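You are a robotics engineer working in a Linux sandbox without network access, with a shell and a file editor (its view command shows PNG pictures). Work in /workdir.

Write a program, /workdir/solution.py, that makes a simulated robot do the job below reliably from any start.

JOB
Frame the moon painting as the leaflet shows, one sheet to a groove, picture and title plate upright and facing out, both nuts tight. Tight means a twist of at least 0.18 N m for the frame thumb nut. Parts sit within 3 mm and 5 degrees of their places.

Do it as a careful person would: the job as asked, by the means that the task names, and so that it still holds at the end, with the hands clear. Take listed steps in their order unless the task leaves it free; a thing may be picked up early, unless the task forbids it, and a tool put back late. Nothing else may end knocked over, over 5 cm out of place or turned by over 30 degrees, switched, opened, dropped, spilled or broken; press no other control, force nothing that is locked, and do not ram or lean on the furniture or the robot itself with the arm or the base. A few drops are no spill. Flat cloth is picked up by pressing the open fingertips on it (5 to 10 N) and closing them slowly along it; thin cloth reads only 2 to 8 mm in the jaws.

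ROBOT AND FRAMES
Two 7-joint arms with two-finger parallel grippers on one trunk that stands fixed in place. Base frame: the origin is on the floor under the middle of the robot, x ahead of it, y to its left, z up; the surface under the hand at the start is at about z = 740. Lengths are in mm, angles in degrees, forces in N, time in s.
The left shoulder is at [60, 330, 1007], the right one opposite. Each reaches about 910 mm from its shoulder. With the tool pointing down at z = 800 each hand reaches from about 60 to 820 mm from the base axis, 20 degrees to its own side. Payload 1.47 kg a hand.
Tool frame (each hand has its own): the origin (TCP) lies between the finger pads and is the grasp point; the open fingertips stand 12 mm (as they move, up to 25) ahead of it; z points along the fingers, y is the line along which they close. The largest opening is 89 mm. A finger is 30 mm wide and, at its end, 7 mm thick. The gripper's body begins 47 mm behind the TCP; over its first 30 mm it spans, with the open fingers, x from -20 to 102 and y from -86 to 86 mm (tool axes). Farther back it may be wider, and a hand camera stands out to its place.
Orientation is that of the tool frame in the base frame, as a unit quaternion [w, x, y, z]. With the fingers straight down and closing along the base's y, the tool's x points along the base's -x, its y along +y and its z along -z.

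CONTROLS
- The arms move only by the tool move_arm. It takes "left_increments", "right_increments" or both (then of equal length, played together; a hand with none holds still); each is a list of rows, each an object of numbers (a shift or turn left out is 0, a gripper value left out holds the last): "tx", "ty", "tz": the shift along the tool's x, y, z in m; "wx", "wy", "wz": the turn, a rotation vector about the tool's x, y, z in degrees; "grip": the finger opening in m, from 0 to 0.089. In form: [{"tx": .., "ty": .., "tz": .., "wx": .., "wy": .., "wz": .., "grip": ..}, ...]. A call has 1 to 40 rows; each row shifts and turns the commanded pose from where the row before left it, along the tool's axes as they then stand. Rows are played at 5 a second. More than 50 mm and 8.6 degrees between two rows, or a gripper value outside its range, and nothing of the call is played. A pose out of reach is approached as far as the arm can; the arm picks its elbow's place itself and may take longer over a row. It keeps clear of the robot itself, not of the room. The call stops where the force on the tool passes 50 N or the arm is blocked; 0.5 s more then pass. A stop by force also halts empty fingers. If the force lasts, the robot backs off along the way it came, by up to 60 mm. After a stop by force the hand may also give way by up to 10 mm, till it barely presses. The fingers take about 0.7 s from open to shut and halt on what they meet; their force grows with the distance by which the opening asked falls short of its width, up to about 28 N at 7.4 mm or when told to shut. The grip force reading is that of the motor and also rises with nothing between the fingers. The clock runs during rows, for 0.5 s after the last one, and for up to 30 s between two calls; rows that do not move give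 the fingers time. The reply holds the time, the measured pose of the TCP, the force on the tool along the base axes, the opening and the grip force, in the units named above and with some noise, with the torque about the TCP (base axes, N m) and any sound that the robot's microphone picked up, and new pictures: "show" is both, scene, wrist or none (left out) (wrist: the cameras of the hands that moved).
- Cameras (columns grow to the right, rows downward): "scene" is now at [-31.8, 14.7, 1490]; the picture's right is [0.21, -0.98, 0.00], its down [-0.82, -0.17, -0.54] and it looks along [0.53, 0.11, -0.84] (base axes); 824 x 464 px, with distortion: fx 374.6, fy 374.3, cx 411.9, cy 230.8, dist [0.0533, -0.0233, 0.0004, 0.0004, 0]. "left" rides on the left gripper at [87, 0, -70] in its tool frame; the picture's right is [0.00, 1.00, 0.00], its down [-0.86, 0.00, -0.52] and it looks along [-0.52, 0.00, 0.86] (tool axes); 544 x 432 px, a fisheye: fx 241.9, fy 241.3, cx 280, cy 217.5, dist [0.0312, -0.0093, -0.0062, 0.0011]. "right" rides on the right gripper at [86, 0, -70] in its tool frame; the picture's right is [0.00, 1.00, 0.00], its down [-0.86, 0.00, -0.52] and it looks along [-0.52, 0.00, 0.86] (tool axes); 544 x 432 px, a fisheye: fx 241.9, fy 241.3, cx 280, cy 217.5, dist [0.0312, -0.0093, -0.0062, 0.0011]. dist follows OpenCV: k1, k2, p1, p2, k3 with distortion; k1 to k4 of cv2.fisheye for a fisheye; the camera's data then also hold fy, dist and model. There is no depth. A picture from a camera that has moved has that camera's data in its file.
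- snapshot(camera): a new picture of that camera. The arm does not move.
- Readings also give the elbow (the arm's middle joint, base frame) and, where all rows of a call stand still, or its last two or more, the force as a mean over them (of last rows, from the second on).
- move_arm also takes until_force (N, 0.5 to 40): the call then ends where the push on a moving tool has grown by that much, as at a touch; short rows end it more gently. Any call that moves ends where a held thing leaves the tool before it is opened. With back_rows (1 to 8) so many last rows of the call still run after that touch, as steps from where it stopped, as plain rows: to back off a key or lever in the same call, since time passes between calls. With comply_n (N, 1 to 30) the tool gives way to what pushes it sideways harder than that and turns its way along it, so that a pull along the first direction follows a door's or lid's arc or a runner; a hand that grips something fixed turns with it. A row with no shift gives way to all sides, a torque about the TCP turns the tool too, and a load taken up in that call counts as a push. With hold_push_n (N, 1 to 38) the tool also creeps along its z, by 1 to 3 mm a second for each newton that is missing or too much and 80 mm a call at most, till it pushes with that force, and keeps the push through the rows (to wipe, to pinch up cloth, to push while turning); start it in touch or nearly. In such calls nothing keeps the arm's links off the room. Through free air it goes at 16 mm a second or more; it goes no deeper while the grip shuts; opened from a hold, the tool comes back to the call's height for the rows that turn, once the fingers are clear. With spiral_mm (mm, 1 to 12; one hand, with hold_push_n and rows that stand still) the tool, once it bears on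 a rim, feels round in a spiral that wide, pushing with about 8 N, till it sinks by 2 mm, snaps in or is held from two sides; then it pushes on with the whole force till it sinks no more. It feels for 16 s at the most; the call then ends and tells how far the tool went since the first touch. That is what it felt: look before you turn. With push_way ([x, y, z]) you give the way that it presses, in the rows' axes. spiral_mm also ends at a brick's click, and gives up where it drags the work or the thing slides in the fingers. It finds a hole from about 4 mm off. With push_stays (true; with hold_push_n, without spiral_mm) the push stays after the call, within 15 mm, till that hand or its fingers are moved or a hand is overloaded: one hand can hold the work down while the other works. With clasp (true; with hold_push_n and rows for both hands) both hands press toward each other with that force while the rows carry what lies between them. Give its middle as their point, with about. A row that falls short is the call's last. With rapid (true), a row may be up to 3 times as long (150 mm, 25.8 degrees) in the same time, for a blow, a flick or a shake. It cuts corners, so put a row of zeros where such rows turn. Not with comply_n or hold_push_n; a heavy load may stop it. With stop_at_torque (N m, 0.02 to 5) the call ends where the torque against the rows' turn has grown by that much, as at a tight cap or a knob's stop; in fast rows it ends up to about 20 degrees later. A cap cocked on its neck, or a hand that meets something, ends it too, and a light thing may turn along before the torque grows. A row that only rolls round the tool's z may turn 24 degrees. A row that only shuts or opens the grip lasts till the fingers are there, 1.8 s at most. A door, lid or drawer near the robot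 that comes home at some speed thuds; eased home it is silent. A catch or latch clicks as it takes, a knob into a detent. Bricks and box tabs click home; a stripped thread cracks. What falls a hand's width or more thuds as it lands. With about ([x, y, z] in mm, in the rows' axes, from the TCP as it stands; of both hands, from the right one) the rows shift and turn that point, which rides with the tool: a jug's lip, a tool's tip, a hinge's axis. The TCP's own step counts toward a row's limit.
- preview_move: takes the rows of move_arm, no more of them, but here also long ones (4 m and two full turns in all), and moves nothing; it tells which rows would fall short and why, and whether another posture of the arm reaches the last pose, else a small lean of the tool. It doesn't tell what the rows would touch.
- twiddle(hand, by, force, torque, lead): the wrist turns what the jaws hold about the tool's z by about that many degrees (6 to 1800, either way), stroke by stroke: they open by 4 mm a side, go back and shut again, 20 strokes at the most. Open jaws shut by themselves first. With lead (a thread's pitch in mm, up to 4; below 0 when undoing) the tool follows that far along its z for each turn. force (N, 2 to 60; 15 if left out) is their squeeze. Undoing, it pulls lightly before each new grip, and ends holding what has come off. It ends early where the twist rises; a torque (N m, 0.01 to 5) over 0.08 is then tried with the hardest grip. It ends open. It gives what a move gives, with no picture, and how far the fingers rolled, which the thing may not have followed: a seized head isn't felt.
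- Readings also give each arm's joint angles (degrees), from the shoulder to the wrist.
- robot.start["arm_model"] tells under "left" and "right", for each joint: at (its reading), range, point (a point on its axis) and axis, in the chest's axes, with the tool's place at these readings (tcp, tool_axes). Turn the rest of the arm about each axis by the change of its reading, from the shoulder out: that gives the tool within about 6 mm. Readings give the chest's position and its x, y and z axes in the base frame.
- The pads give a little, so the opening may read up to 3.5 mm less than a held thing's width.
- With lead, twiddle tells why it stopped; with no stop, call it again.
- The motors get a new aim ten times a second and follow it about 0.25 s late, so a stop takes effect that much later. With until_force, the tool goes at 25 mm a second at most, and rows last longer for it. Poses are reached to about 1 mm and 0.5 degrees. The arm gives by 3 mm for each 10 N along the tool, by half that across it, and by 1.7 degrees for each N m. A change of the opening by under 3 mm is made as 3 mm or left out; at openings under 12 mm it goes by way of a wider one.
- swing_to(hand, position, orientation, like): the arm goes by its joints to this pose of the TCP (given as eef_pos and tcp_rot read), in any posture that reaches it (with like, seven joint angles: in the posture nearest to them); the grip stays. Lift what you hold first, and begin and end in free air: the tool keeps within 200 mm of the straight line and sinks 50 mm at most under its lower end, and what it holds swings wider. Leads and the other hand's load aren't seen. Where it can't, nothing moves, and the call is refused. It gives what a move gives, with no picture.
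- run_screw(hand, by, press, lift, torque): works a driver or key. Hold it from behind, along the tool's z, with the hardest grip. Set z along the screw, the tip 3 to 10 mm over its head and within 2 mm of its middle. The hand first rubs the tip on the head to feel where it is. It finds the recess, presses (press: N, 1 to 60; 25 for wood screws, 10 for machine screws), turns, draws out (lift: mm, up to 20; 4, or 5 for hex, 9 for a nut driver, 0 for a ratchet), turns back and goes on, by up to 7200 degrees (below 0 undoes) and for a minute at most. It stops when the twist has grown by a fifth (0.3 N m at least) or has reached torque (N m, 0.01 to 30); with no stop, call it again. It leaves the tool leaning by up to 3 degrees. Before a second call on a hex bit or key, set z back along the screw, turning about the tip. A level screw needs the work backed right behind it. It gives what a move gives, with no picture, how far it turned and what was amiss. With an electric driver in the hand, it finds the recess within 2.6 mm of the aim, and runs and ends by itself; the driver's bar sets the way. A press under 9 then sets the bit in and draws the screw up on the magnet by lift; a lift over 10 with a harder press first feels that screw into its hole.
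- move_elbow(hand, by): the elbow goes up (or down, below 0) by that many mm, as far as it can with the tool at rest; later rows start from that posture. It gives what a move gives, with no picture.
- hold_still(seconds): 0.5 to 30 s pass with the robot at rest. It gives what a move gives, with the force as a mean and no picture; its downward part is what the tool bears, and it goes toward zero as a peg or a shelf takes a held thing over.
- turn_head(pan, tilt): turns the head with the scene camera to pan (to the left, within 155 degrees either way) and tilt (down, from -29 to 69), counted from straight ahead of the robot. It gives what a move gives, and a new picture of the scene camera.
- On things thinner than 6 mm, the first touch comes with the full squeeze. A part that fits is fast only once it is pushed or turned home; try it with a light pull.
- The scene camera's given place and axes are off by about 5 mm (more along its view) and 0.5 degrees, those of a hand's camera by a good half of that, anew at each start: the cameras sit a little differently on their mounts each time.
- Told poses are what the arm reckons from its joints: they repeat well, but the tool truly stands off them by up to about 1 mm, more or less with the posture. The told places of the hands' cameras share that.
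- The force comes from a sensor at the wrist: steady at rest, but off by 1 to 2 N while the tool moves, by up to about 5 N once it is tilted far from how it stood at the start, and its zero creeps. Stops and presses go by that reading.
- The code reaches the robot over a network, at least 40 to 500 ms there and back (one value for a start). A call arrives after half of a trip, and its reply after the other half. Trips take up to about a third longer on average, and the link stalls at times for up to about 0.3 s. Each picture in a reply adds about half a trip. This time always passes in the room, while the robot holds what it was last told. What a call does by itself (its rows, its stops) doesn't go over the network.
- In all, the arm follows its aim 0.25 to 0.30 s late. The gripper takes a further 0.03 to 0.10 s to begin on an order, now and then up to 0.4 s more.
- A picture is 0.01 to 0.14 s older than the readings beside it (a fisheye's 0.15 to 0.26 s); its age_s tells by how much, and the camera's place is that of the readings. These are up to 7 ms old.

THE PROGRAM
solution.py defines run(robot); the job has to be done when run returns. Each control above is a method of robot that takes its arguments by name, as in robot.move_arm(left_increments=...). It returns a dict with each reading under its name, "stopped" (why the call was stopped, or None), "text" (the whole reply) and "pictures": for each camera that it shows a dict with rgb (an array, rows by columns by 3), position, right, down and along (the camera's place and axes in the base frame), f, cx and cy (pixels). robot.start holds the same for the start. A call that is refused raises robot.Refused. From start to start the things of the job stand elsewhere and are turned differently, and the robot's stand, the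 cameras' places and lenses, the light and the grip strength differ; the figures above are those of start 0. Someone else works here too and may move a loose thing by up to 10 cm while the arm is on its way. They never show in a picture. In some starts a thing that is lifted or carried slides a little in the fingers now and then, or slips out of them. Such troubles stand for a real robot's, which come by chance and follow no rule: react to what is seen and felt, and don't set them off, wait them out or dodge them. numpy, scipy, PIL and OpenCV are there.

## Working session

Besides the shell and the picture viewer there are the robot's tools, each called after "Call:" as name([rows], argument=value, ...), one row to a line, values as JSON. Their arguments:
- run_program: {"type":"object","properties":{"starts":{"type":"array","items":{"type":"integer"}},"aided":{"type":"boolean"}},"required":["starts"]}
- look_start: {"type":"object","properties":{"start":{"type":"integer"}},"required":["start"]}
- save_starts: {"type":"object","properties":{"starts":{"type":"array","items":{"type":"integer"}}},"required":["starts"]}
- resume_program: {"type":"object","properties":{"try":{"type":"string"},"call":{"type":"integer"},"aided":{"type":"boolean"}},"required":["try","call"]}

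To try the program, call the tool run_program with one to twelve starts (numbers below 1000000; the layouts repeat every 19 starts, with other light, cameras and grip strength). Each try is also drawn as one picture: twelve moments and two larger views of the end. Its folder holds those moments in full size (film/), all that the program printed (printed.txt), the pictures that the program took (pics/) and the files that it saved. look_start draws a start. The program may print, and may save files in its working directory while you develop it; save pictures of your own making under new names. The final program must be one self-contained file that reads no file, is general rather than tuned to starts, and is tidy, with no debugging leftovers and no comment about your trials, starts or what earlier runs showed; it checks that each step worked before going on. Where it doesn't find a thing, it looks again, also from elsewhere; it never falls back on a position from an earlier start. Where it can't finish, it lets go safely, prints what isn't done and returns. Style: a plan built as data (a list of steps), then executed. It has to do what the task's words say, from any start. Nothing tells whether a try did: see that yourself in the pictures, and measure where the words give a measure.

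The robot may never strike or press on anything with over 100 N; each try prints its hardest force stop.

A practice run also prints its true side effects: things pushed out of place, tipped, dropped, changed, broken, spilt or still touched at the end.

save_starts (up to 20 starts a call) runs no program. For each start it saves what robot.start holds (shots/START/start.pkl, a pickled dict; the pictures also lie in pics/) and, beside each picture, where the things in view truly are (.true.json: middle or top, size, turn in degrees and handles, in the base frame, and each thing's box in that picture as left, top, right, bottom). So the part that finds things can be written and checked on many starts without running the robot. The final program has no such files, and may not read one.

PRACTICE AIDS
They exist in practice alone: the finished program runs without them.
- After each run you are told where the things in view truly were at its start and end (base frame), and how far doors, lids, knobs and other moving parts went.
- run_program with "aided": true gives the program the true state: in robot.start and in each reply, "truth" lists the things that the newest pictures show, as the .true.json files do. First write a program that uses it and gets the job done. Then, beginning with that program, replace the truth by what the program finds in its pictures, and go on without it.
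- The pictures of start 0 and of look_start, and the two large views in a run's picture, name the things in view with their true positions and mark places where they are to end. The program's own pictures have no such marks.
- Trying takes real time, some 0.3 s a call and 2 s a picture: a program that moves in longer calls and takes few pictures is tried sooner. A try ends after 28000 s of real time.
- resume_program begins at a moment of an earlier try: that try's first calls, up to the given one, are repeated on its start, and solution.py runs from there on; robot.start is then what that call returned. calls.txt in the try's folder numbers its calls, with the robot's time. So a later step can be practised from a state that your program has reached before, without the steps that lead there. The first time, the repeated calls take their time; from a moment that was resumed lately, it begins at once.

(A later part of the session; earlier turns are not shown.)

```bash
cd /workdir; cat src/50_hand* src/55_grasps*
```

```text
# ---------------------------------------------------------------- moving a hand

DOWN = turn(Y, 180)                 # fingers down, the hand's camera toward the robot


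class Trouble(Exception):
    """A step did not go as planned."""


class Slipped(Trouble):
    """The held thing has left the fingers."""


def pointing_down(x, y, z, yaw, pitch=0.0):
    """A pose of the tool. Pitch leans it over to its camera's side."""
    return level(x, y, z, yaw) @ turn(Y, -pitch) @ DOWN


def twist(T):
    """The yaw that a tool, or each of them, would have if it were set upright by the shortest way."""
    x, z = T[..., :3, 0], T[..., :3, 2]
    return heading(-x - x[..., 2:] / (1.000001 - z[..., 2:]) * z)


def lean(T):
    """The rotation vector that leans an upright tool over to this one."""
    return unit(np.cross(-Z, T[:3, 2])) * tilt(T @ DOWN)


def between(S, T, step=40.0, extra_twist=0.0):
    """Poses along the straight way from S to T, the last being T."""
    first, last = (np.r_[P[:3, 3], lean(P)] for P in (S, T))
    by = wrap(twist(T) - twist(S)) + extra_twist
    count = int(max(distance(S, T) / step, (abs(by) + np.linalg.norm(last[3:] - first[3:])) / 7.5)) + 1
    return [nudge(first + s * (last - first)) @ turn(Z, twist(S) + s * by) @ DOWN for s in np.arange(1, count + 1) / count]


def rows_through(start, poses):
    rows = []
    for T in poses:
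        values = step_of(inverse(start) @ T) / (1000, 1000, 1000, 1, 1, 1)
        rows.append({key: float(value) for key, value in zip(('tx', 'ty', 'tz', 'wx', 'wy', 'wz'), values)})
        start = T
    return rows


class Hand:
    """One arm with its gripper and camera."""

    ARM_LENGTH, WRIST_BEHIND, WRIST_OFFSET = 649.0, 247.0, 76.0

    def __init__(self, robot, name):
        self.robot, self.name, self.reply = robot, name, robot.start
        self.sign = 1 if name == 'left' else -1
        self.mount = Mount(self.pose, robot.start['pictures'][name])
        self.shoulder = vec(*robot.start['chest position']) + robot.start['arm_model'][name]['point'][0]
        self.rest = shift(*self.shoulder) @ pointing_down(220, 240 * self.sign, 90, 130 * self.sign)
        self.aim, self.trust = self.pose, 1     # the commanded pose, and the number of readings it rests on
        self.posture = self.joints[:6]          # an easy posture of the arm
        self.least_opening = -np.inf            # below this, what it held is gone

    def reading(self, key):
        return np.array(self.reply[f'{self.name}_{key}'], float)

    @property
    def pose(self):
        w, x, y, z = self.reading('tcp_rot')
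        return pose(Rotation.from_quat([x, y, z, w]).as_matrix(), self.reading('eef_pos'))

    @property
    def opening(self):
        return float(self.reading('opening'))

    @property
    def joints(self):
        return self.reading('joint angles')

    @property
    def wound_up(self):
        """Whether the shoulder has worked itself round toward the end of its range."""
        return abs(self.joints[0]) > 110 or abs(self.joints[2]) > 110

    @property
    def wrench(self):
        return np.r_[self.reading('contact_force'), self.reading('wrist_torque')]

    # What the arm can reach

    def spare_reach(self, T):
        """By how much the arm is longer than it needs to be for this pose, or for each of these."""
        T = np.asarray(T)
        way = T[..., :3, 2]
        to_wrist = T[..., :3, 3] - self.WRIST_BEHIND * way - self.shoulder
        across = unit(to_wrist - (to_wrist * way).sum(-1, keepdims=True) * way)
        return self.ARM_LENGTH - np.linalg.norm(to_wrist - self.WRIST_OFFSET * across, axis=-1)

    def within_reach(self, T, spare=15.0):
        """The pose, drawn toward the shoulder as far as need be."""
        inward = unit((self.shoulder - T[:3, 3]) * (1, 1, 0))
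        poses = [shift(*inward * back) @ T for back in range(0, 500, 5)]
        return poses[int(np.argmax(self.spare_reach(poses) > spare))]

    def bearing(self, T):
        return heading(T[..., :3, 3] - self.shoulder)

    def roll(self, T):
        """About where the last joint stands at this pose, or at each of these."""
        return (self.sign * (twist(T) - self.bearing(T))) % 360 - 180

    def effort(self, poses):
        """How awkward each pose is for this arm; infinite where it is out of the question."""
        spare, roll, leaning = self.spare_reach(poses), np.abs(self.roll(poses)), tilt(poses @ DOWN)
        effort = 3 * ramp(spare, 70, 10) - spare / 400 + 3 * ramp(roll, 110, 175) + (leaning / 25) ** 2
        return np.where((spare > 10) & (roll < 175) & (leaning < 62), effort, np.inf)

    def winding(self, S, T, roll=None):
        """The whole turn to add on the way from S to T so that the last joint stays in its range."""
        roll = self.roll(S) if roll is None else roll + wrap(self.roll(S) - roll)
        by = self.sign * (self.roll(T) - roll) + wrap(self.bearing(T) - self.bearing(S))
        return 360 * round((by - wrap(twist(T) - twist(S))) / 360)

    def reaches(self, *legs):
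        """Whether the robot says that it can go along these lists of poses from where it is."""
        poses = [leg[i] for leg in legs for i in np.unique(np.linspace(len(leg) - 1, 0, 40 // len(legs)).astype(int))]
        try:
            reply = self.robot.preview_move(**{f'{self.name}_increments': rows_through(self.aim, poses)})
        except self.robot.Refused:
            return False
        return 'fall short' not in reply['text']

    def can_visit(self, stops):
        """Whether the arm can go to these poses one after the other."""
        starts, rolls = [self.pose, *stops[:-1]], [self.joints[6]] + [None] * len(stops)
        return self.reaches(*[between(S, T, 80, self.winding(S, T, roll)) for S, T, roll in zip(starts, stops, rolls)])

    # Moves

    def call(self, control, **arguments):
        """One call to the robot. Gives why it stopped, or ''."""
        try:
            self.reply = getattr(self.robot, control)(**arguments)
        except self.robot.Refused as refusal:
            raise Trouble(f'the {self.name} arm refused a move: {refusal}') from None
        self.aim, self.trust = self.pose, 1
        stopped = self.reply['stopped'] or ''
        if 'left the tool' in stopped or self.opening < self.least_opening:
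            self.least_opening = -np.inf
            raise Slipped(f'it slipped out of the {self.name} hand')
        return stopped

    def play(self, rows, **options):
        return self.call('move_arm', **{f'{self.name}_increments': rows}, **options)

    def stay(self, rows, **options):
        """Play rows that leave the commanded pose as it is."""
        known = self.aim, self.trust
        if not self.play(rows, **options):
            self.aim, self.trust = known

    def look(self):
        self.stay([{}], show='wrist')
        return View(self.reply['pictures'][self.name], self.mount, self.opening, self.pose)

    def grip(self, opening):
        self.least_opening = -np.inf
        self.stay([{'grip': opening / 1000}, {}])

    def follow(self, poses, **options):
        """Pass through the poses. True if a touch (until_force) ended the move."""
        for first in range(0, len(poses), 40):
            start, trust, part = self.aim, self.trust, poses[first:first + 40]
            stopped = self.play(rows_through(start, part), **options)
            if "on the row's line" in stopped:
                near, way = min(part, key=lambda T: distance(T, self.pose)), unit((part[-1] - start)[:3, 3])
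                self.aim, self.trust = shift(*way * (way @ (self.pose - near)[:3, 3])) @ near, trust
            if 'as much as was asked' in stopped:
                return True
            if stopped or distance(self.pose, part[-1]) > 12 or angle(self.pose, part[-1]) > 4:
                raise Trouble(f'the {self.name} hand did not get to its pose {stopped}'.strip())
            if distance(self.pose, part[-1]) < 2.5 and angle(self.pose, part[-1]) < 1:
                self.trust = min(trust + 1, 6)
                self.aim = part[-1] @ nudge(step_of(inverse(part[-1]) @ self.pose) / self.trust)
        return False

    def move(self, T, step=40.0):
        self.follow(between(self.aim, T, step))

    def rise(self, T):
        """Go toward a pose higher up, as far as the arm can."""
        if stopped := self.play(rows_through(self.aim, between(self.aim, self.within_reach(T, 3), 15)[:40])):
            raise Trouble(f'the {self.name} hand cannot rise: {stopped}')

    def settle(self, T, **options):
        """Go exactly to a pose nearby. The arm falls short along its last way, so that way is straight down."""
        return self.follow(between(self.aim, raised(T, 8), 15) + [raised(T, 4), T], **options)

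    def touch(self, T, force, step=2.5):
        """Go toward T until something pushes back with the force. True if it did."""
        return self.follow(between(self.aim, T, step), until_force=force)

    def press(self, force, poses=(), **options):
        """Sink straight down until the tool bears with the force, and keep it so on the way through the poses."""
        rows = rows_through(self.aim, poses) or [{}] * 3
        self.play(rows, hold_push_n=float(force), push_way=list(-self.pose[2, :3]), **options)

    def swing_to_rest(self):
        like = [*self.posture, self.roll(self.rest)]
        self.call('swing_to', hand=self.name, position=self.rest[:3, 3].tolist(), orientation=quaternion(self.rest),
                  like=[float(joint) for joint in like])

    def ways(self, goal, boxes, obstacles, passed):
        """Clear ways to the goal for the boxes on the tool: up, across and down.

        On a long way across they also keep clear of the passed boxes.
        """
        start = self.aim
        ends = clearance([start, goal], boxes, obstacles)
        lowest, extra = max(start[2, 3], goal[2, 3]), self.winding(start, goal, self.joints[6])
        far = np.hypot(*(goal - start)[:2, 3]) > 40 or angle(start, goal) > 20 or extra
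        for room, slant in itertools.product((25, 14, 6), (0, 0.7)):
            for rise in range(0, 300, 20):
                up, down = (self.within_reach(shift(*(lowest + rise - T[2, 3]) * (Z - slant * T[:3, 2] * (1, 1, 0))) @ T, 6)
                            for T in (start, goal))
                checks = ((between(start, up, 10), obstacles, min(ends[0] - 1, room)),
                          (between(up, down, 15, extra), obstacles + passed * bool(far), room if far else min(*ends - 1, room)),
                          (between(down, goal, 10), obstacles, min(ends[1] - 1, room)))
                if all(clearance(poses, boxes, others).min() >= need for poses, others, need in checks):
                    yield between(start, up, 20), between(up, down, 35, extra), between(down, goal, 20)
                    break

    def travel(self, goal, obstacles, passed=(), load=()):
        """Go to the goal clear of the obstacles. False, with no move made, if there is no way."""
        for legs in self.ways(goal, gripper_boxes(self.opening) + list(load), obstacles, list(passed)):
            if self.reaches(*legs):
                self.follow([T for leg in legs for T in leg])
                return True
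        return False


# ---------------------------------------------------------------- ways to hold the parts

STANDOFF = 65.0                     # the TCP's height over a part when the hand stops to look at it


class Grasp:
    """The tool's pose T in a part's frame, the part's width there and the opening to come with.

    The fingers go to the entry pose and close on a span; these differ from T and the width where the part
    swings round once it is lifted. A grasp that feels lowers its fingertips to the ground before it closes.
    """

    def __init__(self, T, width, opening, cost, entry=None, span=None, feels=False):
        self.T, self.width, self.opening, self.cost, self.feels = T, width, opening, cost, feels
        self.entry, self.span = T if entry is None else entry, span or width


def grasps(shape, widths, heights, pitches, bites, gaps=(12, 5)):
    """All grasps across the widths (by yaw) whose fingertips pass a point of the shape's axis by a bite.

    Of the heights, bites and gaps the first are the best.
    """
    found, ranked = [], (enumerate(options) for options in (heights, bites, gaps))
    for (yaw, width), pitch, (i, height), (j, bite), (k, gap) in itertools.product(widths.items(), pitches, *ranked):
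        T = pointing_down(0, 0, height, yaw, pitch) @ shift(z=bite - tip_reach(width))
        if clearance([T], GRIPPER_BODY, [shape])[0] > 6:
            cost = 0.7 * i + 0.7 * j + k + 1.5 * (width < max(widths.values()))
            found.append(Grasp(T, width, width + 2 * gap, cost))
    return found


def sheet_grasps():
    """Grasps on a sheet's faces at any edge or corner. A lying sheet is met at a slant, one finger under it."""
    found = []
    for quarter, slant, yaw in itertools.product(range(4), range(-60, 61, 10), (90, 270)):
        half_width, half_height = SHEET.half[1:][::(-1) ** quarter]
        spots = [(share * (half_width - 16), 0, (12, 8)) for share in (0, 0.5, -0.5, 1, -1)]
        for along, slope, bites in [*spots, (half_width, 45, (20, 14))]:
            edge = turn(X, 90 * quarter) @ shift(0, along, half_height) @ turn(X, -slope) @ pointing_down(0, 0, 0, yaw)
            for rank, bite in enumerate(bites):
                thickness = 2 / np.cos(np.radians(slant))
                span = thickness + bite * np.tan(np.radians(abs(slant)))
                opening = span + (10 if slant else 24)
                aside = np.sign(slant) * ((opening - thickness) / 2 - 2)
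                entry = edge @ turn(X, slant) @ shift(0, aside, bite - tip_reach(opening))
                cost = 1.5 * rank + (slant / 25) ** 2 + abs(slant) / 20 + abs(along) / 60
                found.append(Grasp(edge @ shift(z=bite - tip_reach(2)), 2, opening, cost, entry, span))
    return found


def plate_grasps():
    """Grasps on the plate's ends from all round, and those that pinch it off the ground."""
    ends = {0: 60, 180: 60}
    found = [Grasp(grasp.T @ shift(x), 60, grasp.opening, grasp.cost + abs(x) / 4)
             for grasp in grasps(PLATE, ends, (0,), range(-180, 180, 5), (4, 1), (7,)) for x in (0, 3, -3)]
    return found + [Grasp(grasp.T, 60, grasp.opening, 2.5, grasp.T @ shift(z=-4), feels=True)
                    for grasp in grasps(PLATE, ends, (0,), (90, -90), (1,), (5,))]


def side_grasps(steepest):
    return grasps(SIDE, {0: 36, 180: 36, 90: 25, 270: 25}, (34, 16, -2), range(-steepest, steepest + 1, 15), (8, 0))


def nut_grasps(steepest):
    widths = dict.fromkeys(range(0, 360, 15), 26)
    return grasps(NUT, widths, (0,), range(-steepest, steepest + 1, 15), (4.5, 1.5, -1.5), (10, 5))


def overturned_nut_grasps():
    """Grasps on a nut that lies on its head. The steep ones pinch it with the lower corner of the fingertips."""
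    ways = ((180, 0, 6.5), (135, 9.5, 5), (-135, -9.5, 5), (120, 8.5, 3.5))     # pitch, shift across the tips, bite
    return [Grasp(pointing_down(0, 0, -2, yaw, pitch) @ shift(x, 0, bite - tip_reach(26)), 26, 40, 1)
            for yaw in range(0, 360, 30) for pitch, x, bite in ways]


# The grasps in which a part can be fitted, and those in which it can be moved about.
FITTING = {SIDE: side_grasps(45),
           SHEET: grasps(SHEET, {90: 2, 270: 2}, (52.5,), range(-30, 31, 10), (12,), (13,)),
           RAIL: grasps(RAIL, {90: 40, 270: 40}, (0,), range(-20, 21, 10), (4.5, 2, 0)),
           NUT: nut_grasps(30),
           PLATE: grasps(PLATE, {0: 60}, (18.8,), (30, 35), (15,), (10,))}
MOVING = {SIDE: side_grasps(120), SHEET: sheet_grasps(), RAIL: FITTING[RAIL],
          NUT: nut_grasps(90) + overturned_nut_grasps(), PLATE: plate_grasps()}


def backed_off(T, by):
    """The tool, or each of them, drawn back upward in the plane of its fingers."""
    T = T.copy()
    T[..., :3, 3] += unit(Z - T[..., 2:3, 1] * T[..., :3, 1]) * np.asarray(by)[..., None]
    return T


class Move:
    """A part to be taken by a hand in a grasp and put at a goal, after hovering over it."""

    def __init__(self, part, hand, grasp, goal, hover):
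        self.part, self.hand, self.grasp, self.goal, self.hover = part, hand, grasp, goal, hover

    @property
    def pick(self):
        return self.part.gripped_pose @ self.grasp.entry

    @property
    def standoff(self):
        """How far above the grasp the hand stops to look at the part."""
        return highest(self.part.shape, self.part.pose) - self.pick[2, 3] + STANDOFF

    @property
    def lift(self):
        """The hand's shift after which the part hangs free. If it swings round, its far end is not dragged."""
        shape, lying, hanging = self.part.shape, self.part.gripped_pose, self.pick @ inverse(self.grasp.T)
        far = np.clip(-self.grasp.T[:3, 3], shape.low, shape.high)
        x, y, _ = place(lying, far) - place(hanging, far)
        return shift(x, y, 30 + max(lowest(shape, lying) - lowest(shape, hanging), 0))

    @property
    def stops(self):
        end = self.goal @ self.grasp.T
        return [backed_off(self.pick, self.standoff), self.pick, self.lift @ self.pick, raised(end, self.hover), end]
```

```bash
cd /workdir; cat src/60_scene*
```

```text
# ---------------------------------------------------------------- what is where

class Missed(Trouble):
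    """A part is not where it was thought to be."""

    def __init__(self, part, how='is not where it was'):
        super().__init__(f'the {part.name} {how}')
        self.part = part


class Part:
    def __init__(self, name, shape, T):
        self.name, self.shape, self.pose = name, shape, T
        self.left_at = T            # where a hand last had it
        self.seat = None            # its pose on the foot, once it is fitted
        self.stand = None           # the stand in which a sheet or the plate waits
        self.sure = True            # whether it has been seen well enough to be taken
        self.tight = False

    @property
    def box(self):
        return self.shape.at(self.pose)

    @property
    def gripped_pose(self):
        """Its pose once the fingers close. What leans in a stand is set straight by them."""
        return straightened(self.shape, self.pose) if self.stand and self.ready else self.pose

    @property
    def ready(self):
        """Whether it may be fitted as it is. A sheet or the plate has to stand upright first."""
        return self.shape not in STANDS or tilt(self.pose) < 20


LOOSE = (('rail', RAIL, walnut, 1, Box((-200, -440, 0), (200, 440, 20))),
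         ('side', SIDE, walnut, 2, Box((-200, -440, 0), (300, 440, 62))),
         ('nut', NUT, brass, 2, Box((-200, -440, -8), (200, 440, 40))),
         ('plate', PLATE, brass, 1, Box((-200, -440, -12), (200, 440, 44))))
# What shows which way up a part is, and how much of that is enough.
SIGNS = {'painting': (sky, 0.2), 'plate': (lettering, 0.03)}


class Scene:
    """The poses of the board, the leaflet, the foot and the parts."""

    def __init__(self, board):
        self.board, self.foot, self.leaflet = board, board @ FOOT_ON_BOARD, None
        self.slots = {stand: board @ stand.T for stands in STANDS.values() for stand in stands}
        self.parts, self.lost = [], []

    def lose(self, part):
        """Strike a part off until it is found again."""
        self.parts.remove(part)
        part.seat, part.stand, part.sure, part.tight = None, None, False, False
        if part.shape is SHEET:
            self.lost.append(part)

    def free(self, name):
        return [part for part in self.parts if part.name == name and part.seat is None]

    def fitted(self, seat):
        """The part that sits on this seat, or None."""
        return next((part for part in self.parts if part.seat is not None and offset(part.seat, seat) < 2
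                     and abs((part.seat - seat)[2, 3]) < 7), None)

    def move_foot(self, T):
        self.foot = T
        for part in self.parts:
            if part.seat is not None:
                part.pose = T @ part.seat

    def grounds(self):
        return [BOARD.at(self.board), Box((-600, -1000, -200), (600, 1000, BOARD.low[2]), self.board)]

    def behind_leaflet(self):
        return [] if self.leaflet is None else [Box(LEAFLET.low, LEAFLET.high + 60 * X, self.leaflet @ LEAFLET.T)]

    def things(self, but=None):
        """Boxes round all that stands on the board."""
        return ([box.at(self.board) for box in FIXTURES] + [box.at(self.foot) for box in (FOOT, *RODS)]
                + [part.box for part in self.parts if part is not but])

    def blockers(self, but=None):
        """Boxes round what may hide a part."""
        return [BOARD.at(self.board)] + self.things(but)

    def obstacles(self, but=None):
        standing = [part.box.grown(4) for part in self.parts if part is not but and part.shape is SHEET and part.seat is None]
        return self.things(but) + standing + self.behind_leaflet()

    def airspace(self):
        """The room over the board in which a loose part may turn up."""
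        return [Box(BOARD.low, BOARD.high + 108 * Z, self.board)]

    # Finding the sheets and the plate

    def locate_stand(self, stand, views, hiding):
        """Correct the pose of a stand's slot by the views."""
        blockers = self.things()[len(FIXTURES):] + hiding
        T, fit = locate(stand.edges, self.slots[stand], views, blockers, (2, 2, 0.5, 0.1, 0.1, 0.3), (5, 3, 2, 2))
        if fit.support > 0.5 and fit.count > 30:
            self.slots[stand] = T

    def set_in(self, stand, shape, T):
        """The pose next to T in which a flat thing stands straight in a stand."""
        local = inverse(self.slots[stand]) @ T
        axes = local[:3, :3].round()
        return self.slots[stand] @ pose(axes, (0, local[1, 3], np.abs(axes[2]) @ shape.half))

    def stand_of(self, shape, T):
        """The stand in which a thing at this pose stands, or None."""
        for stand in STANDS.get(shape, ()):
            slot = self.slots[stand]
            if abs(T[:3, 0] @ slot[:3, 0]) > 0.96 and np.abs(T[:3, :3].T @ slot[:3, 1]).max() > 0.998:
                off = (straightened(shape, T) - self.set_in(stand, shape, T))[:3, 3]
                if offset(T, slot) < 25 and np.hypot(*off[:2]) < 4.5 and abs(off[2]) < 3:
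                    return stand
        return None

    def find_standing(self, views, overview):
        """Enter the sheets and the plate, which wait in their stands."""
        edges = BOARD.edges + FOOT.edges.at(inverse(self.board) @ self.foot)
        seen, _ = locate(edges, self.board, [overview], [], (5, 5, 5, 0.3, 0.3, 0.5), (9, 6, 4, 3, 2))
        for shape, stands in STANDS.items():
            faces = [seen @ raised(stand.T, shape.high[2]) for stand in stands]
            names = sheet_names(overview, faces, seen) if shape is SHEET else ['plate']
            for name, face, stand in zip(names, faces, stands):
                part = Part(name, shape, raised(self.slots[stand], shape.high[2]))
                part.stand = stand
                part.sure = name not in SIGNS or name == 'painting' and sky(overview, face, seen) > SIGNS[name][1]
                self.parts.append(part)
        for part in self.parts:
            near = nearest_views(views, part.pose, 8)
            self.locate_stand(part.stand, near, [])
            part.pose, _ = self.in_stand(part, near)

    def in_stand(self, part, views):
        """The pose of a sheet or the plate that leans in its stand, and the support."""
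        straight = self.set_in(part.stand, part.shape, part.pose)
        base = level(*straight[:2, 3], lowest(part.shape, straight), heading(self.board[:3, 0]))
        fits = [locate(part.shape.edges, base @ turn(Y, leaning) @ inverse(base) @ straight, views, self.blockers(part),
                       (0.8, 2, 0.7, 0.1, 3, 0.5), pivot=base) for leaning in (-4.5, 0, 4.5)]
        T, fit = max(fits, key=lambda entry: entry[1].support)
        return T, fit.support

    def find_flat(self, part, views, scatters=()):
        """Look for a sheet or the plate near its pose, and as far as the scatters go. True if it is found."""
        shape, floor, best = part.shape, self.board[2, 3], 0.62
        tall = [box for box in self.things(part) if box.middle[2, 3] > floor + 20] + self.behind_leaflet()
        low = [BOARD.at(self.board), FOOT.at(self.foot)] + [other.box for other in self.parts if other.shape is RAIL]
        glass, found = part.name == 'pane', None
        search = (GlassSearch if glass else OutlineSearch)(views, self.board, tall, low, [FOOT.at(self.foot)])
        stood = [raised(self.slots[stand], shape.high[2]) for stand in STANDS[shape] if offset(self.slots[stand], part.pose) < 40]
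        for rough in search.guesses(shape, [part.pose, *stood], floor, scatters):
            T, fit = locate(shape.edges, rough, views, self.blockers(part), (3, 3, 3, 4, 4, 4), (4, 3, 2, 2))
            merit = fit.support * fit.count / (fit.count + 20)
            if glass:
                merit += search.contrast(shape, T[None], 2.5)[0] - 0.08
            taken = any(distance(T, other.pose) < 5 for other in self.parts if other is not part)
            taken |= clearance([T], [shape], search.known)[0] < -7
            if merit > best and not taken and floor + BOARD.low[2] - 3 < lowest(shape, T) < floor + ROD_TOP:
                best, found = merit, T
        if found is not None:
            part.pose, part.stand = found, self.stand_of(shape, found)
        return found is not None

    def find_lost(self, views):
        """Enter the sheets that have fallen. Gives the names of those not found."""
        for part in list(self.lost):
            part.pose = part.left_at
            near = nearest_views(views, levelled(part.pose, self.board[2, 3]), len(views) // 2)
            if self.find_flat(part, near, (25, 25, 40, 40, 60, 60, 90, 90, 130, 130)):
                self.lost.remove(part)
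                self.parts.append(part)
        return [part.name for part in self.lost]

    def orient_flat(self, part, views):
        """Turn a flat part's frame so that its face is at -x and its top at +z. Plain sheets go any way."""
        if part.name in SIGNS:
            part.pose = face_up(part.pose, *SIGNS[part.name], views, self.blockers(part), self.board)
        else:
            part.pose = part.pose @ turn(X, 180 * (part.pose[2, 2] < 0))
            part.pose = part.pose @ turn(Z, 180 * (part.pose[:3, 0] @ self.board[:3, 0] < 0))

    # Finding the other parts

    def find_loose(self, views):
        """Enter the parts that are found by their colour and not yet fitted. Gives the names of those not found."""
        missing = []
        self.parts = [part for part in self.parts if part.seat is not None or part.stand or part.shape is SHEET]
        for name, shape, colour, count, region in LOOSE:
            for _ in range(count - sum(part.name == name for part in self.parts)):
                found = self.find_coloured(name, shape, colour, views, region.at(self.board))
                if found is None:
                    missing.append(name)
                    break
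                self.parts.append(found)
        for part in self.parts:
            if part.seat is None and not part.stand and part.shape is not SHEET:
                self.orient(part, views)
                on_board = BOARD.at(self.board).gap(part.pose[:3, 3] - (part.shape.high[2] + 5) * Z) < -2
                part.sure &= tilt(part.pose) < 3 and on_board and part.shape is not PLATE
        return missing

    def find_coloured(self, name, shape, colour, views, region):
        """A part in the region that has the shape and the colour, and is not yet entered. None if there is none."""
        known = [box.grown(2) for box in self.things()]
        if colour is brass:
            del known[:len(FIXTURES) + 1]       # the stands and the foot are not of that colour, and may bear the part
        search, best, found = Search(views, colour, self.board, known, self.behind_leaflet()), 0.95, None
        for contrast, rough in itertools.islice(search.rough_poses(shape, region), 8):
            if contrast > 0.2:
                T, support = pin_down(shape, rough, nearest_views(views, rough, 6), self.blockers(), self.board)
                merit = support + search.contrast(shape, T[None], 2.5)[0]
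                if any(box.gap(T[:3, 3]) < 6 for box in self.behind_leaflet()):
                    continue        # it is only printed there
                if merit > best:
                    best, found = merit, Part(name, shape, T)
                if merit > 1.2 and support > 0.75:
                    break
        return found

    def orient(self, part, views, like=None):
        """Turn a part's frame to where its features are: a face, grooves, or a top like that of an earlier pose."""
        if part.shape in STANDS:
            self.orient_flat(part, views)
        elif part.shape is not NUT:
            top, outward = part.pose[:3, 2], part.pose[:3, 3] - self.board[:3, 3]
            upward = like[:3, 2] if like is not None and part.shape is SIDE else Z if abs(top[2]) > 0.2 else outward
            part.pose = part.pose @ turn(X, 180 * (top @ upward < 0))
        if part.shape is SIDE:
            ahead, behind = (ribbing(views, part.pose, face, self.blockers(part)) for face in (1, -1))
            part.sure = ahead is not None or behind is not None
            if (0.04 if ahead is None else ahead) < (0.04 if behind is None else behind):
                part.pose = part.pose @ turn(Z, 180)

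    def find_near(self, part, views):
        """Look for a part near its pose, and see which way up it is. True if it is found."""
        before = part.pose
        found = part.shape in STANDS and self.find_flat(part, views)
        if not found and part.shape is not SHEET:
            colour = next(colour for name, _, colour, _, _ in LOOSE if name == part.name)
            self.parts.remove(part)
            seen = self.find_coloured(part.name, part.shape, colour, views, centred(70, 70, 40).at(shift(*before[:3, 3])))
            T, support = (seen.pose, 1) if seen else pin_down(part.shape, before, views, self.blockers(), self.board)
            self.parts.append(part)
            if found := support > 0.65:
                part.pose, part.stand = T, self.stand_of(part.shape, T)
        if found:
            self.orient(part, views, before)
        return found

    # The frame

    def track_foot(self, views, hiding=(), search=False):
        """Correct the foot's pose by the views. True if they show it.

        hiding are boxes round what a hand puts in the way. With search it is also looked for farther off.
        """
        fitted = [part for part in self.parts if part.seat is not None]
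        edges = sum((RAIL.edges.at(part.seat) for part in fitted if part.shape is RAIL), FRAME_EDGES)
        start = levelled(self.foot, self.board[2, 3])

        def fit_from(T, stages):
            for reaches in stages:
                blockers = [part.shape.at(raised(T @ part.seat, -1.5)) for part in fitted] + list(hiding)
                T, fit = locate(edges, T, views, blockers, (3, 3, 0.5, 0.1, 0.1, 2), reaches)
            return fit.support - 5 / max(fit.count, 1), T

        support, T = fit_from(start, [(5, 3, 2, 2)])
        if support < 0.82:
            pivot = pose(None, views[0].tool[:3, 3])
            turned = [fit_from(pivot @ turn(Z, yaw) @ inverse(pivot) @ T, [(5, 3, 2, 2)]) for yaw in (2, -2, 4, -4)]
            support, T = max([(support + 0.03, T), *turned], key=lambda entry: entry[0])
        if support < 0.45 and search:
            places = grid(np.arange(-100, 101, 10), np.arange(-100, 101, 10), [0], np.arange(-30, 31, 10))
            poses = start @ [level(*where) for where in places.reshape(-1, 4)]
            rough = Search(views, walnut, self.board, hiding).climb(FOOT, poses, vec(5, 5, 0, 0, 0, 3), 8)[1]
            support, T = fit_from(rough, [(12, 8, 5, 3), (5, 3, 2, 2)])
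        if support > 0.45:
            self.move_foot(T)
        return support > 0.45

    def shows_seated(self, part, views):
        """Whether the views show a fitted part on its seat; a sheet, that it is not in the next groove."""
        self.track_foot(views, search=len(views) > 1)
        edges, blockers = part.shape.edges, self.blockers(part)
        T, fit = locate(edges, part.pose, views, blockers, (2, 2, 2, 1, 1, 1))
        if part.shape is SHEET:
            ahead = self.foot @ shift(GROOVES[1] - GROOVES[0]) @ part.seat
            _, astray = locate(edges, ahead, views, blockers, (0.6, 1, 1, 0.3, 0.3, 0.3), (3, 2, 2))
            if astray.support > max(fit.support, 0.8):
                return False
        return fit.support > (0.3 if part.shape is SHEET else 0.42) and distance(T, part.pose) < 3.5
```

```bash
cd /workdir; cat src/70_job*
```

```text
# ---------------------------------------------------------------- the worker

# Poses over the board from which the left hand looks at it: x, y, z, yaw, pitch. The right hand's are mirrored.
SURVEY = ((-30, 270, 270, 70, 0), (110, 240, 280, 165, 0), (10, 120, 240, 265, 0), (-70, 60, 250, 180, -20),
          (-70, -10, 260, 95, 20), (110, -10, 280, 30, 0))
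# How a part may have slid in the fingers: along the tool's x, downward, and about the tool's y.
SLIDES = ((0, 0, 0), (0, 5, 0), (0, 10, 0), (0, 15, 0), (5, 0, 0), (-5, 0, 0),
          *((0, down, by) for down in (0, 6, 12) for by in (6, -6, 12, -12)))
# How far off a held part may be: along and about the tool's axes. A sheet is seen edge on.
LOOSENESS = {SHEET: (0.01, 0.4, 0.01, 0.3, 0.01, 0.3), PLATE: (2, 0.3, 1.5, 0.2, 1.5, 0.2)}
# How a part may be put down: ready to be fitted at best, else in a posture on the way there.
POSTURES = {SIDE: ([np.eye(4)], [turn(Y, 90) @ turn(Z, yaw) for yaw in range(0, 360, 90)]),
            RAIL: ([np.eye(4)], [turn(X, 180)]),
            NUT: [[turn(Y, leaning)] for leaning in (0, 30, 90, 180)]}


class Worker:
    """Finds the parts, takes them and puts them down."""

    def __init__(self, robot):
        self.robot, self.hands = robot, [Hand(robot, 'left'), Hand(robot, 'right')]
        self.scene = None
        self.move, self.held = None, None       # the move in hand, and its part's pose in the tool's frame
        self.refuge = None                      # where that part can be put if the move comes to nothing
        self.failures = []                      # the hands and their poses with which a part could not be taken

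    # Getting about

    def load(self, hand):
        return [self.move.part.shape.at(self.held)] if self.held is not None and self.move.hand is hand else []

    def other(self, hand):
        return self.hands[hand is self.hands[0]]

    def bulk(self, hand):
        """Boxes round a hand and what it holds."""
        return [box.at(hand.pose) for box in gripper_boxes(hand.opening) + self.load(hand)]

    def travel(self, hand, goal):
        """Bring a hand to a pose, the other one out of its way. False if there is no way."""
        self.park(self.other(hand))
        return self.go(hand, goal)

    def go(self, hand, goal):
        if self.scene is None:
            return hand.travel(goal, [Box((-2000, -2000, 0), (2000, 2000, TABLE_HEIGHT + 180))])
        obstacles = self.scene.obstacles(None if self.held is None else self.move.part) + self.scene.grounds()
        return hand.travel(goal, obstacles + self.bulk(self.other(hand)), self.scene.airspace(), self.load(hand))

    def park(self, hand):
        if distance(hand.pose, hand.rest) > 30 and not self.go(hand, hand.rest):
            hand.rise(raised(hand.aim, max(hand.rest[2, 3] - hand.pose[2, 3], 0)))
            hand.swing_to_rest()
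        elif hand.wound_up:
            hand.swing_to_rest()

    def withdraw(self, hand):
        """Take an empty hand up and out of whatever it has been at."""
        rise = self.scene.board[2, 3] + 230 - hand.pose[2, 3]
        if rise > 0:
            if hand.opening > 0.8 and hand.reading('grip_force') > 5:
                hand.grip(min(hand.opening + 14, 89))
            hand.rise(backed_off(hand.aim, rise))

    # Looking

    def look_round(self, board, change=0.0):
        """Views of the board from both hands' cameras. With a change they are taken from other places."""
        views = []
        for hand in self.hands:
            for x, y, z, yaw, pitch in SURVEY:
                goal = board @ pointing_down(x - change, y * hand.sign, z + change, (yaw + change) * hand.sign, pitch)
                if self.travel(hand, hand.within_reach(goal)):
                    if hand.opening < 80:
                        hand.grip(89)
                    views.append(hand.look())
        return views

    def survey(self):
        """Find the board and all that is on it."""
        for hand in self.hands:
            self.park(hand)
        for pan, tilt_down in ((12, 54), (-15, 54), (40, 54), (12, 40)):
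            overview = View(self.robot.turn_head(pan=pan, tilt=tilt_down)['pictures']['scene'])
            board = find_board([overview])
            if board is not None:
                views = self.look_round(board)
                board, foot, support = calibrate(views, find_board([overview, *views]))
                if support > 0.65:
                    break
        else:
            raise Trouble('the board with the foot is not to be seen')
        self.scene = Scene(board)
        self.scene.move_foot(foot)
        self.scene.leaflet = find_leaflet([overview, *views], board)
        self.scene.find_standing(views, overview)
        self.find_parts(views)

    def find_parts(self, views):
        """Find what is not yet fitted, with more views from elsewhere while something is missing."""
        for change in (25, 50, None):
            if not self.scene.find_lost(views) + self.scene.find_loose(views) or not change:
                break
            views = views + self.look_round(self.scene.board, change)

    def look_at(self, part):
        """Views of a part from close by and from four sides."""
        views, flat = [], part.shape in STANDS
        x, y, top = *part.pose[:2, 3], highest(part.shape, part.pose)
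        for yaw in heading(part.pose[:3, int(abs(part.pose[2, 0]) > 0.7)]) + vec(0, 180, 90, 270):
            poses = np.array([pointing_down(x, y, top + height, yaw, pitch) @ shift(x=back) for height in (60, 100, 140)
                              for pitch in (0, 20, -20) for back in (0, -60, 50)[:2 + flat]])
            sights = (poses @ self.hands[0].mount.told)[:, :3, 3] - part.pose[:3, 3]
            extra = np.array([distance(T, part.pose) / 40 for T in poses]) - 6 * flat * np.abs(unit(sights) @ part.pose[:3, 0])
            extra[clearance(poses, gripper_boxes(89), self.scene.obstacles()) < 20] = np.inf
            costs = np.array([hand.effort(poses) + extra for hand in self.hands])
            for number, n in zip(*np.unravel_index(np.argsort(costs, axis=None)[:4], costs.shape)):
                if costs[number, n] < np.inf and self.travel(self.hands[number], poses[n]):
                    self.hands[number].grip(89)
                    views.append(self.hands[number].look())
                    break
        if not views:
            raise Trouble(f'the {part.name} cannot be looked at')
        return views

    def inspect(self, part):
        """Find a part's exact pose and which way up it is."""
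        if not self.scene.find_near(part, self.look_at(part)):
            raise Missed(part)
        part.sure = True

    def confirm(self, part, hand):
        """Make sure that a part is on its seat: by the hand that is over it, else from all sides."""
        if not (self.scene.shows_seated(part, [hand.look()]) or self.scene.shows_seated(part, self.look_at(part))):
            raise Missed(part, 'is not on its seat')

    def sight(self, part, views):
        """Correct the pose of a part that is about to be taken."""
        if part.stand:
            T, support = self.scene.in_stand(part, views)
        else:
            spread = (3, 3, 0.7, 0.1, 0.1, 4) if tilt(part.pose) < 3 else (1.5, 1.5, 1.5, 2, 2, 2)
            reaches = (5, 3, 2, 2) if part.shape in STANDS else (10, 7, 4, 3, 2, 2)
            T, fit = locate(part.shape.edges, part.pose, views[-1:], self.scene.blockers(part), spread, reaches)
            support = fit.support * (fit.count >= 15)
            if part.shape is NUT:
                T = at_height(T, part.pose[2, 3], views[-1].eye)
        if support < (0.3 if part.shape in STANDS else 0.5):
            raise Missed(part)
        part.pose = T

    def sight_held(self, view):
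        """Correct the held part's pose in the fingers."""
        tool, shape = view.tool, self.move.part.shape
        pivot, hiding = tool @ shift(z=15), self.scene.blockers(self.move.part)
        spread, best = LOOSENESS.get(shape, (2, 1, 1.5, 0.2, 1.5, 0.2)), (0.0, None)
        reaches = (3, 2, 2) if shape is SHEET else (10, 7, 4, 3, 2, 2)
        if shape is SHEET:
            normal, middle = self.held[:3, 0], self.held[:3, 3]
            self.held = shift(y=jaw_middle(view) - normal @ (middle - 15 * Z) / normal[1]) @ self.held
        for x, down, by in SLIDES[:1] if shape in (SHEET, NUT) else SLIDES:
            start = raised(pivot @ nudge((x, 0, 0, 0, by, 0)) @ inverse(pivot) @ tool @ self.held, -down)
            T, fit = locate(shape.edges, start, [view], hiding, spread, reaches, pivot)
            if fit.support > best[0] + 0.08:
                best = (fit.support, T)
            if best[0] > 0.72:
                break
        support, T = best
        if support > 0.4:
            self.held = inverse(tool) @ (at_height(T, (tool @ self.held)[2, 3], view.eye) if shape is NUT else T)

    # Choosing how to take a part

    def room(self, tools, part, opening, heights):
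        """For each pose, the gripper's least gap to other things up to a height over it; none if it meets the ground."""
        boxes, obstacles = gripper_boxes(opening), self.scene.obstacles(part)
        room = 30.0 * (clearance(tools, boxes, self.scene.grounds(), 2.0) > 1.2)
        for share in np.linspace(0, 1, 6):
            if (still := room > 0).any():
                gaps = clearance(backed_off(tools, share * heights)[still], boxes, obstacles, 15.0)
                room[still] = np.minimum(room[still], gaps)
        return room

    def pick_costs(self, part, poses, grasp):
        """For each hand, what it costs to grip the part so at each of these poses; infinite where it cannot."""
        tools = poses @ grasp.entry
        if tools[:, 2, 2].min() > -0.45:
            return np.full((2, len(poses)), np.inf)
        standoffs = highest(part.shape, poses) + STANDOFF - tools[:, 2, 3]
        costs = np.array([np.maximum(hand.effort(tools), hand.effort(backed_off(tools, standoffs))) for hand in self.hands])
        if (within := costs.min(0) < np.inf).any():
            room = self.room(tools[within], part, grasp.opening, standoffs[within])
            costs[:, within] += np.where(room > 3, 4 * ramp(room, 12, 3), np.inf)
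        return costs + grasp.cost + 3 * np.abs(tools[:, 2, 1])

    def has_room(self, move, release):
        """Whether the hand has room where it has lifted the part, and where it lets go at a height over the goal."""
        lifted, end = move.lift @ move.pick, raised(move.goal @ move.grasp.T, release)
        return (self.room(end[None], move.part, move.grasp.width + 14, 60)[0] > 4
                and self.room(lifted[None], move.part, move.grasp.width, 0)[0] > 3)

    def choose(self, parts, grasps, goals, hover, release=0.0, goal_costs=0.0):
        """The easiest move of one of the parts to one of the goals. None if there is none."""
        for hand in self.hands:
            if hand.wound_up:
                self.park(hand)
        options = []
        for part, grasp in itertools.product(parts, grasps if len(goals) else ()):
            for hand, cost in zip(self.hands, self.pick_costs(part, part.gripped_pose[None], grasp)[:, 0]):
                if cost < np.inf:
                    pick, ends = part.gripped_pose @ grasp.entry, goals @ grasp.T
                    cost += sum(3 for other, T in self.failures if other is hand and distance(T, pick) < 15 and angle(T, pick) < 12)
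                    costs = cost + goal_costs + np.maximum(hand.effort(ends), hand.effort(raised(ends, hover)))
                    options += [(costs[n], Move(part, hand, grasp, goals[n], hover))
                                for n in np.argsort(costs)[:12] if costs[n] < np.inf]
        options.sort(key=lambda option: option[0])
        clear = (move for _, move in options if self.has_room(move, release))
        for move in itertools.islice(clear, 40):
            self.park(self.other(move.hand))
            if move.hand.can_visit(move.stops):
                return move
        return None

    # Taking and letting go

    def take(self, move):
        """Grip the part and lift it."""
        part, hand, grasp = move.part, move.hand, move.grasp
        self.move = move
        self.failures.append((hand, move.pick))
        self.approach(move)
        off = step_of(inverse(hand.pose) @ move.pick)
        if grasp.feels and hand.touch(raised(hand.aim, -8), 2, 1):
            hand.follow([raised(hand.aim, 1)])
        hand.grip(0)
        least = grasp.width - min(3.5, grasp.width / 2)
        if not least < hand.opening < grasp.span + 2.5:
            raise Missed(part, 'did not come between the fingers')
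        self.failures.pop()
        hand.least_opening = least / 2
        self.held = nudge(off * (1, 0, 1, 0, 1, 0)) @ inverse(grasp.T) @ shift(z=0.8 * (part.shape is NUT))
        self.refuge = move.goal if part.shape in STANDS and not part.stand else hand.pose @ self.held
        lift, part.stand = move.lift, None
        hand.move(lift @ hand.aim, 8)

    def approach(self, move):
        """Bring the open fingers round the part, looking at it on the way."""
        part, hand, grasp, views = move.part, move.hand, move.grasp, []
        if abs(hand.opening - grasp.opening) > 3 and hand.pose[2, 3] > self.scene.board[2, 3] + 200:
            hand.grip(grasp.opening)
        for aside in (-60, 0) if part.shape is SHEET and part.stand else (0,):
            over = shift(*aside * self.scene.board[:3, 0]) @ backed_off(move.pick, move.standoff)
            if not self.travel(hand, hand.within_reach(over, 5)):
                raise Trouble(f'there is no way to the {part.name}')
            if abs(hand.opening - grasp.opening) > 3:
                hand.grip(grasp.opening)
            views.append(hand.look())
        self.sight(part, views)
        hand.settle(backed_off(move.pick, move.standoff - 25))
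        if hand.touch(move.pick, 5, 4) and distance(hand.pose, move.pick) > 3:
            raise Missed(part, 'is not free to be gripped')
        if part.shape is not SHEET:
            self.sight(part, [hand.look()])
        if distance(hand.pose, move.pick) > 5:
            raise Missed(part, 'has moved')
        if distance(hand.pose, move.pick) > 1.5:
            hand.touch(move.pick, 5)

    def carry(self, goal):
        if not self.travel(self.move.hand, goal @ inverse(self.held)):
            raise Trouble(f'there is no way to carry the {self.move.part.name}')

    def part_with(self):
        """Note that the held part is held no more."""
        part = self.move.part
        part.pose = part.left_at = self.move.hand.pose @ self.held
        self.held = None

    def let_go(self):
        """Open the fingers and draw them up, clear of the part."""
        hand, part = self.move.hand, self.move.part
        self.part_with()
        hand.grip(min(self.move.grasp.width + (12 if part.shape is SHEET else 14), 89))
        hand.rise(backed_off(hand.aim, highest(part.shape, part.pose) - hand.pose[2, 3] + 60))

    def put_down(self, goal):
        """Put the held part down at a goal other than its seat."""
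        scene, hand, part = self.scene, self.move.hand, self.move.part
        stand = scene.stand_of(part.shape, goal)
        self.carry(raised(goal, 30))
        view = hand.look()
        self.sight_held(view)
        if stand:
            scene.locate_stand(stand, [view], [box.at(hand.pose) for box in self.load(hand)])
            self.slot_in(stand, scene.set_in(stand, part.shape, goal))
        else:
            hand.settle(raised(goal, 12) @ inverse(self.held))
            hand.touch(raised(hand.aim, -18), 3, 2)
        part.sure = False
        self.let_go()

    def slot_in(self, stand, goal):
        """Set the held sheet or plate on a stand's blocks, and rub it over them until it has sunk into the slot."""
        hand, across = self.move.hand, self.scene.slots[stand][:3, 0]
        hand.settle(shift(*3.5 * across) @ raised(goal, stand.depth + 14) @ inverse(self.held))
        force = np.clip(hand.wrench[2] + 2.5, 1, 8)
        hand.touch(raised(hand.aim, -stand.depth - 22), 3, 1.5)
        top = hand.pose[2, 3]
        for slide in [-0.8] * 10 + [0.8] * 12:
            sunk = top - hand.pose[2, 3]
            if sunk > stand.depth - 2:
                break
            self.rub(force, slide * (sunk < 1.5) * across, 0.7)

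    def rub(self, force, slide, yaw):
        """Press the held part down while it is slid along, and turned to and fro by the yaw."""
        hand = self.move.hand
        middle = pose(None, (hand.aim @ self.held)[:3, 3])
        turns = [middle @ turn(Z, yaw * way) @ inverse(middle) for way in (0, 1, 1, -1, -1, 0)]
        hand.press(force, [shift(*slide) @ T @ hand.aim for T in turns])

    # Setting right a part that cannot be fitted as it is

    def resting_goals(self, part, postures):
        """Goals on free spots of the board in each of the postures and any yaw, and their costs."""
        scene, goals, rooms = self.scene, [], []
        spots = place(scene.board, grid(np.arange(-130, 131, 20), np.arange(-370, 371, 20), [0]).reshape(-1, 3))
        for posture, yaw in itertools.product(postures, range(0, 360, 30)):
            poses = np.tile(level(0, 0, -lowest(part.shape, posture), yaw) @ posture, (len(spots), 1, 1))
            corners = place(poses[0], part.shape.outline.points) + spots[:, None]
            poses[:, :3, 3] += spots
            to_edge = (BOARD.high - np.abs(BOARD.at(scene.board).local(corners)))[..., :2].min((1, 2))
            room = np.minimum(clearance(poses, [part.shape], scene.obstacles(part), 70.0), to_edge + 7)
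            for _ in range(6):
                if room.max() > 15:
                    goals.append(poses[room.argmax()])
                    rooms.append(room.max())
                    room[np.linalg.norm(spots - spots[room.argmax()], axis=1) < 70] = 0
        rested = np.reshape([T if tilt(T) > 45 else laid_flat(part.shape, T, scene.board) for T in goals], (-1, 4, 4))
        onward = [self.pick_costs(part, rested, grasp).min(0) for grasp in MOVING[part.shape]
                  if grasp.cost < 2.3 and tilt(grasp.T @ DOWN) < max(46, tilt(postures[0]) - 44)]
        costs = 2 * ramp(np.array(rooms), 70, 15) + np.min(onward, axis=0)
        spins = [turn(Z, yaw) for yaw in range(0, 360, 30 if part.shape is NUT else 360)]
        return np.reshape([T @ spin for T in goals for spin in spins], (-1, 4, 4)), np.repeat(costs, len(spins))

    def stowing_goals(self, part, turns):
        """Goals for a sheet or the plate from which that many quarter turns are left to do, and their costs."""
        scene, shape, goals = self.scene, part.shape, []
        if shape is PLATE and turns == 1:
            tops = [scene.board @ box.middle @ shift(z=box.half[2] + 1) for stand in SHEET_STANDS for box in stand.boxes]
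            goals = [top @ turn(Z, yaw) @ turn(Y, face) for top in tops for yaw in range(0, 360, 90) for face in (90, -90)]
        elif turns < 2 or part.name in SIGNS:
            rolls = {90 * turns, -90 * turns % 360} | (set() if part.name in SIGNS else {90 * turns + 180})
            goals = [scene.set_in(stand, shape, scene.slots[stand] @ turn(Z, yaw) @ turn(X, roll))
                     for stand in STANDS[shape] for yaw in (0, 180) for roll in rolls]
        goals = np.reshape(goals, (-1, 4, 4))
        goals = goals[clearance(raised(goals, 15), [shape], scene.obstacles(part)) > 2] if len(goals) else goals
        return goals, 3.0 * (part.name in SIGNS) * (goals[:, :3, 0] @ scene.board[:3, 0] < -0.5)

    def set_right(self, part):
        """Move a part: to where it is ready to be fitted if that can be done, else nearer to that."""
        if part.shape in STANDS:
            choices = (self.stowing_goals(part, turns) for turns in range(3))
        else:
            choices = (self.resting_goals(part, postures) for postures in POSTURES[part.shape])
        for goals, costs in choices:
            if move := self.choose([part], MOVING[part.shape], goals, 30, 10 * (part.shape is NUT and tilt(part.pose) > 120), costs):
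                self.take(move)
                self.put_down(move.goal)
                return
        raise Missed(part, 'cannot be taken where it is')

    # Mishaps

    def take_note(self, trouble):
        """Strike off the part that a trouble shows to be gone."""
        if isinstance(trouble, Slipped) and self.held is not None:
            self.part_with()
            self.scene.lose(self.move.part)
        elif isinstance(trouble, Missed):
            self.scene.lose(trouble.part)

    def put_back(self):
        """Put down what is still held: in its refuge, or else on whatever is under it."""
        try:
            self.put_down(self.refuge)
        except Trouble as trouble:
            if isinstance(trouble, Slipped) or self.held is None:
                raise
            self.move.hand.touch(raised(self.move.hand.aim, -400), 3, 5)
            self.move.part.sure = False
            self.let_go()

    def recover(self):
        """After a mishap: empty the hands, get them out and look for everything anew."""
        if self.held is not None:
            self.put_back()
        for hand in self.hands:
            self.withdraw(hand)
        views = self.look_round(self.scene.board)
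        self.scene.track_foot(views, search=True)
        self.find_parts(views)

    def finish(self):
        """Put down what is still held, and take the hands away."""
        actions = [self.put_back] * (self.held is not None) + [functools.partial(self.park, hand) for hand in self.hands]
        for action in actions:
            try:
                action()
            except Trouble as trouble:
                self.take_note(trouble)
                print(f'While clearing the hands: {trouble}.')
```

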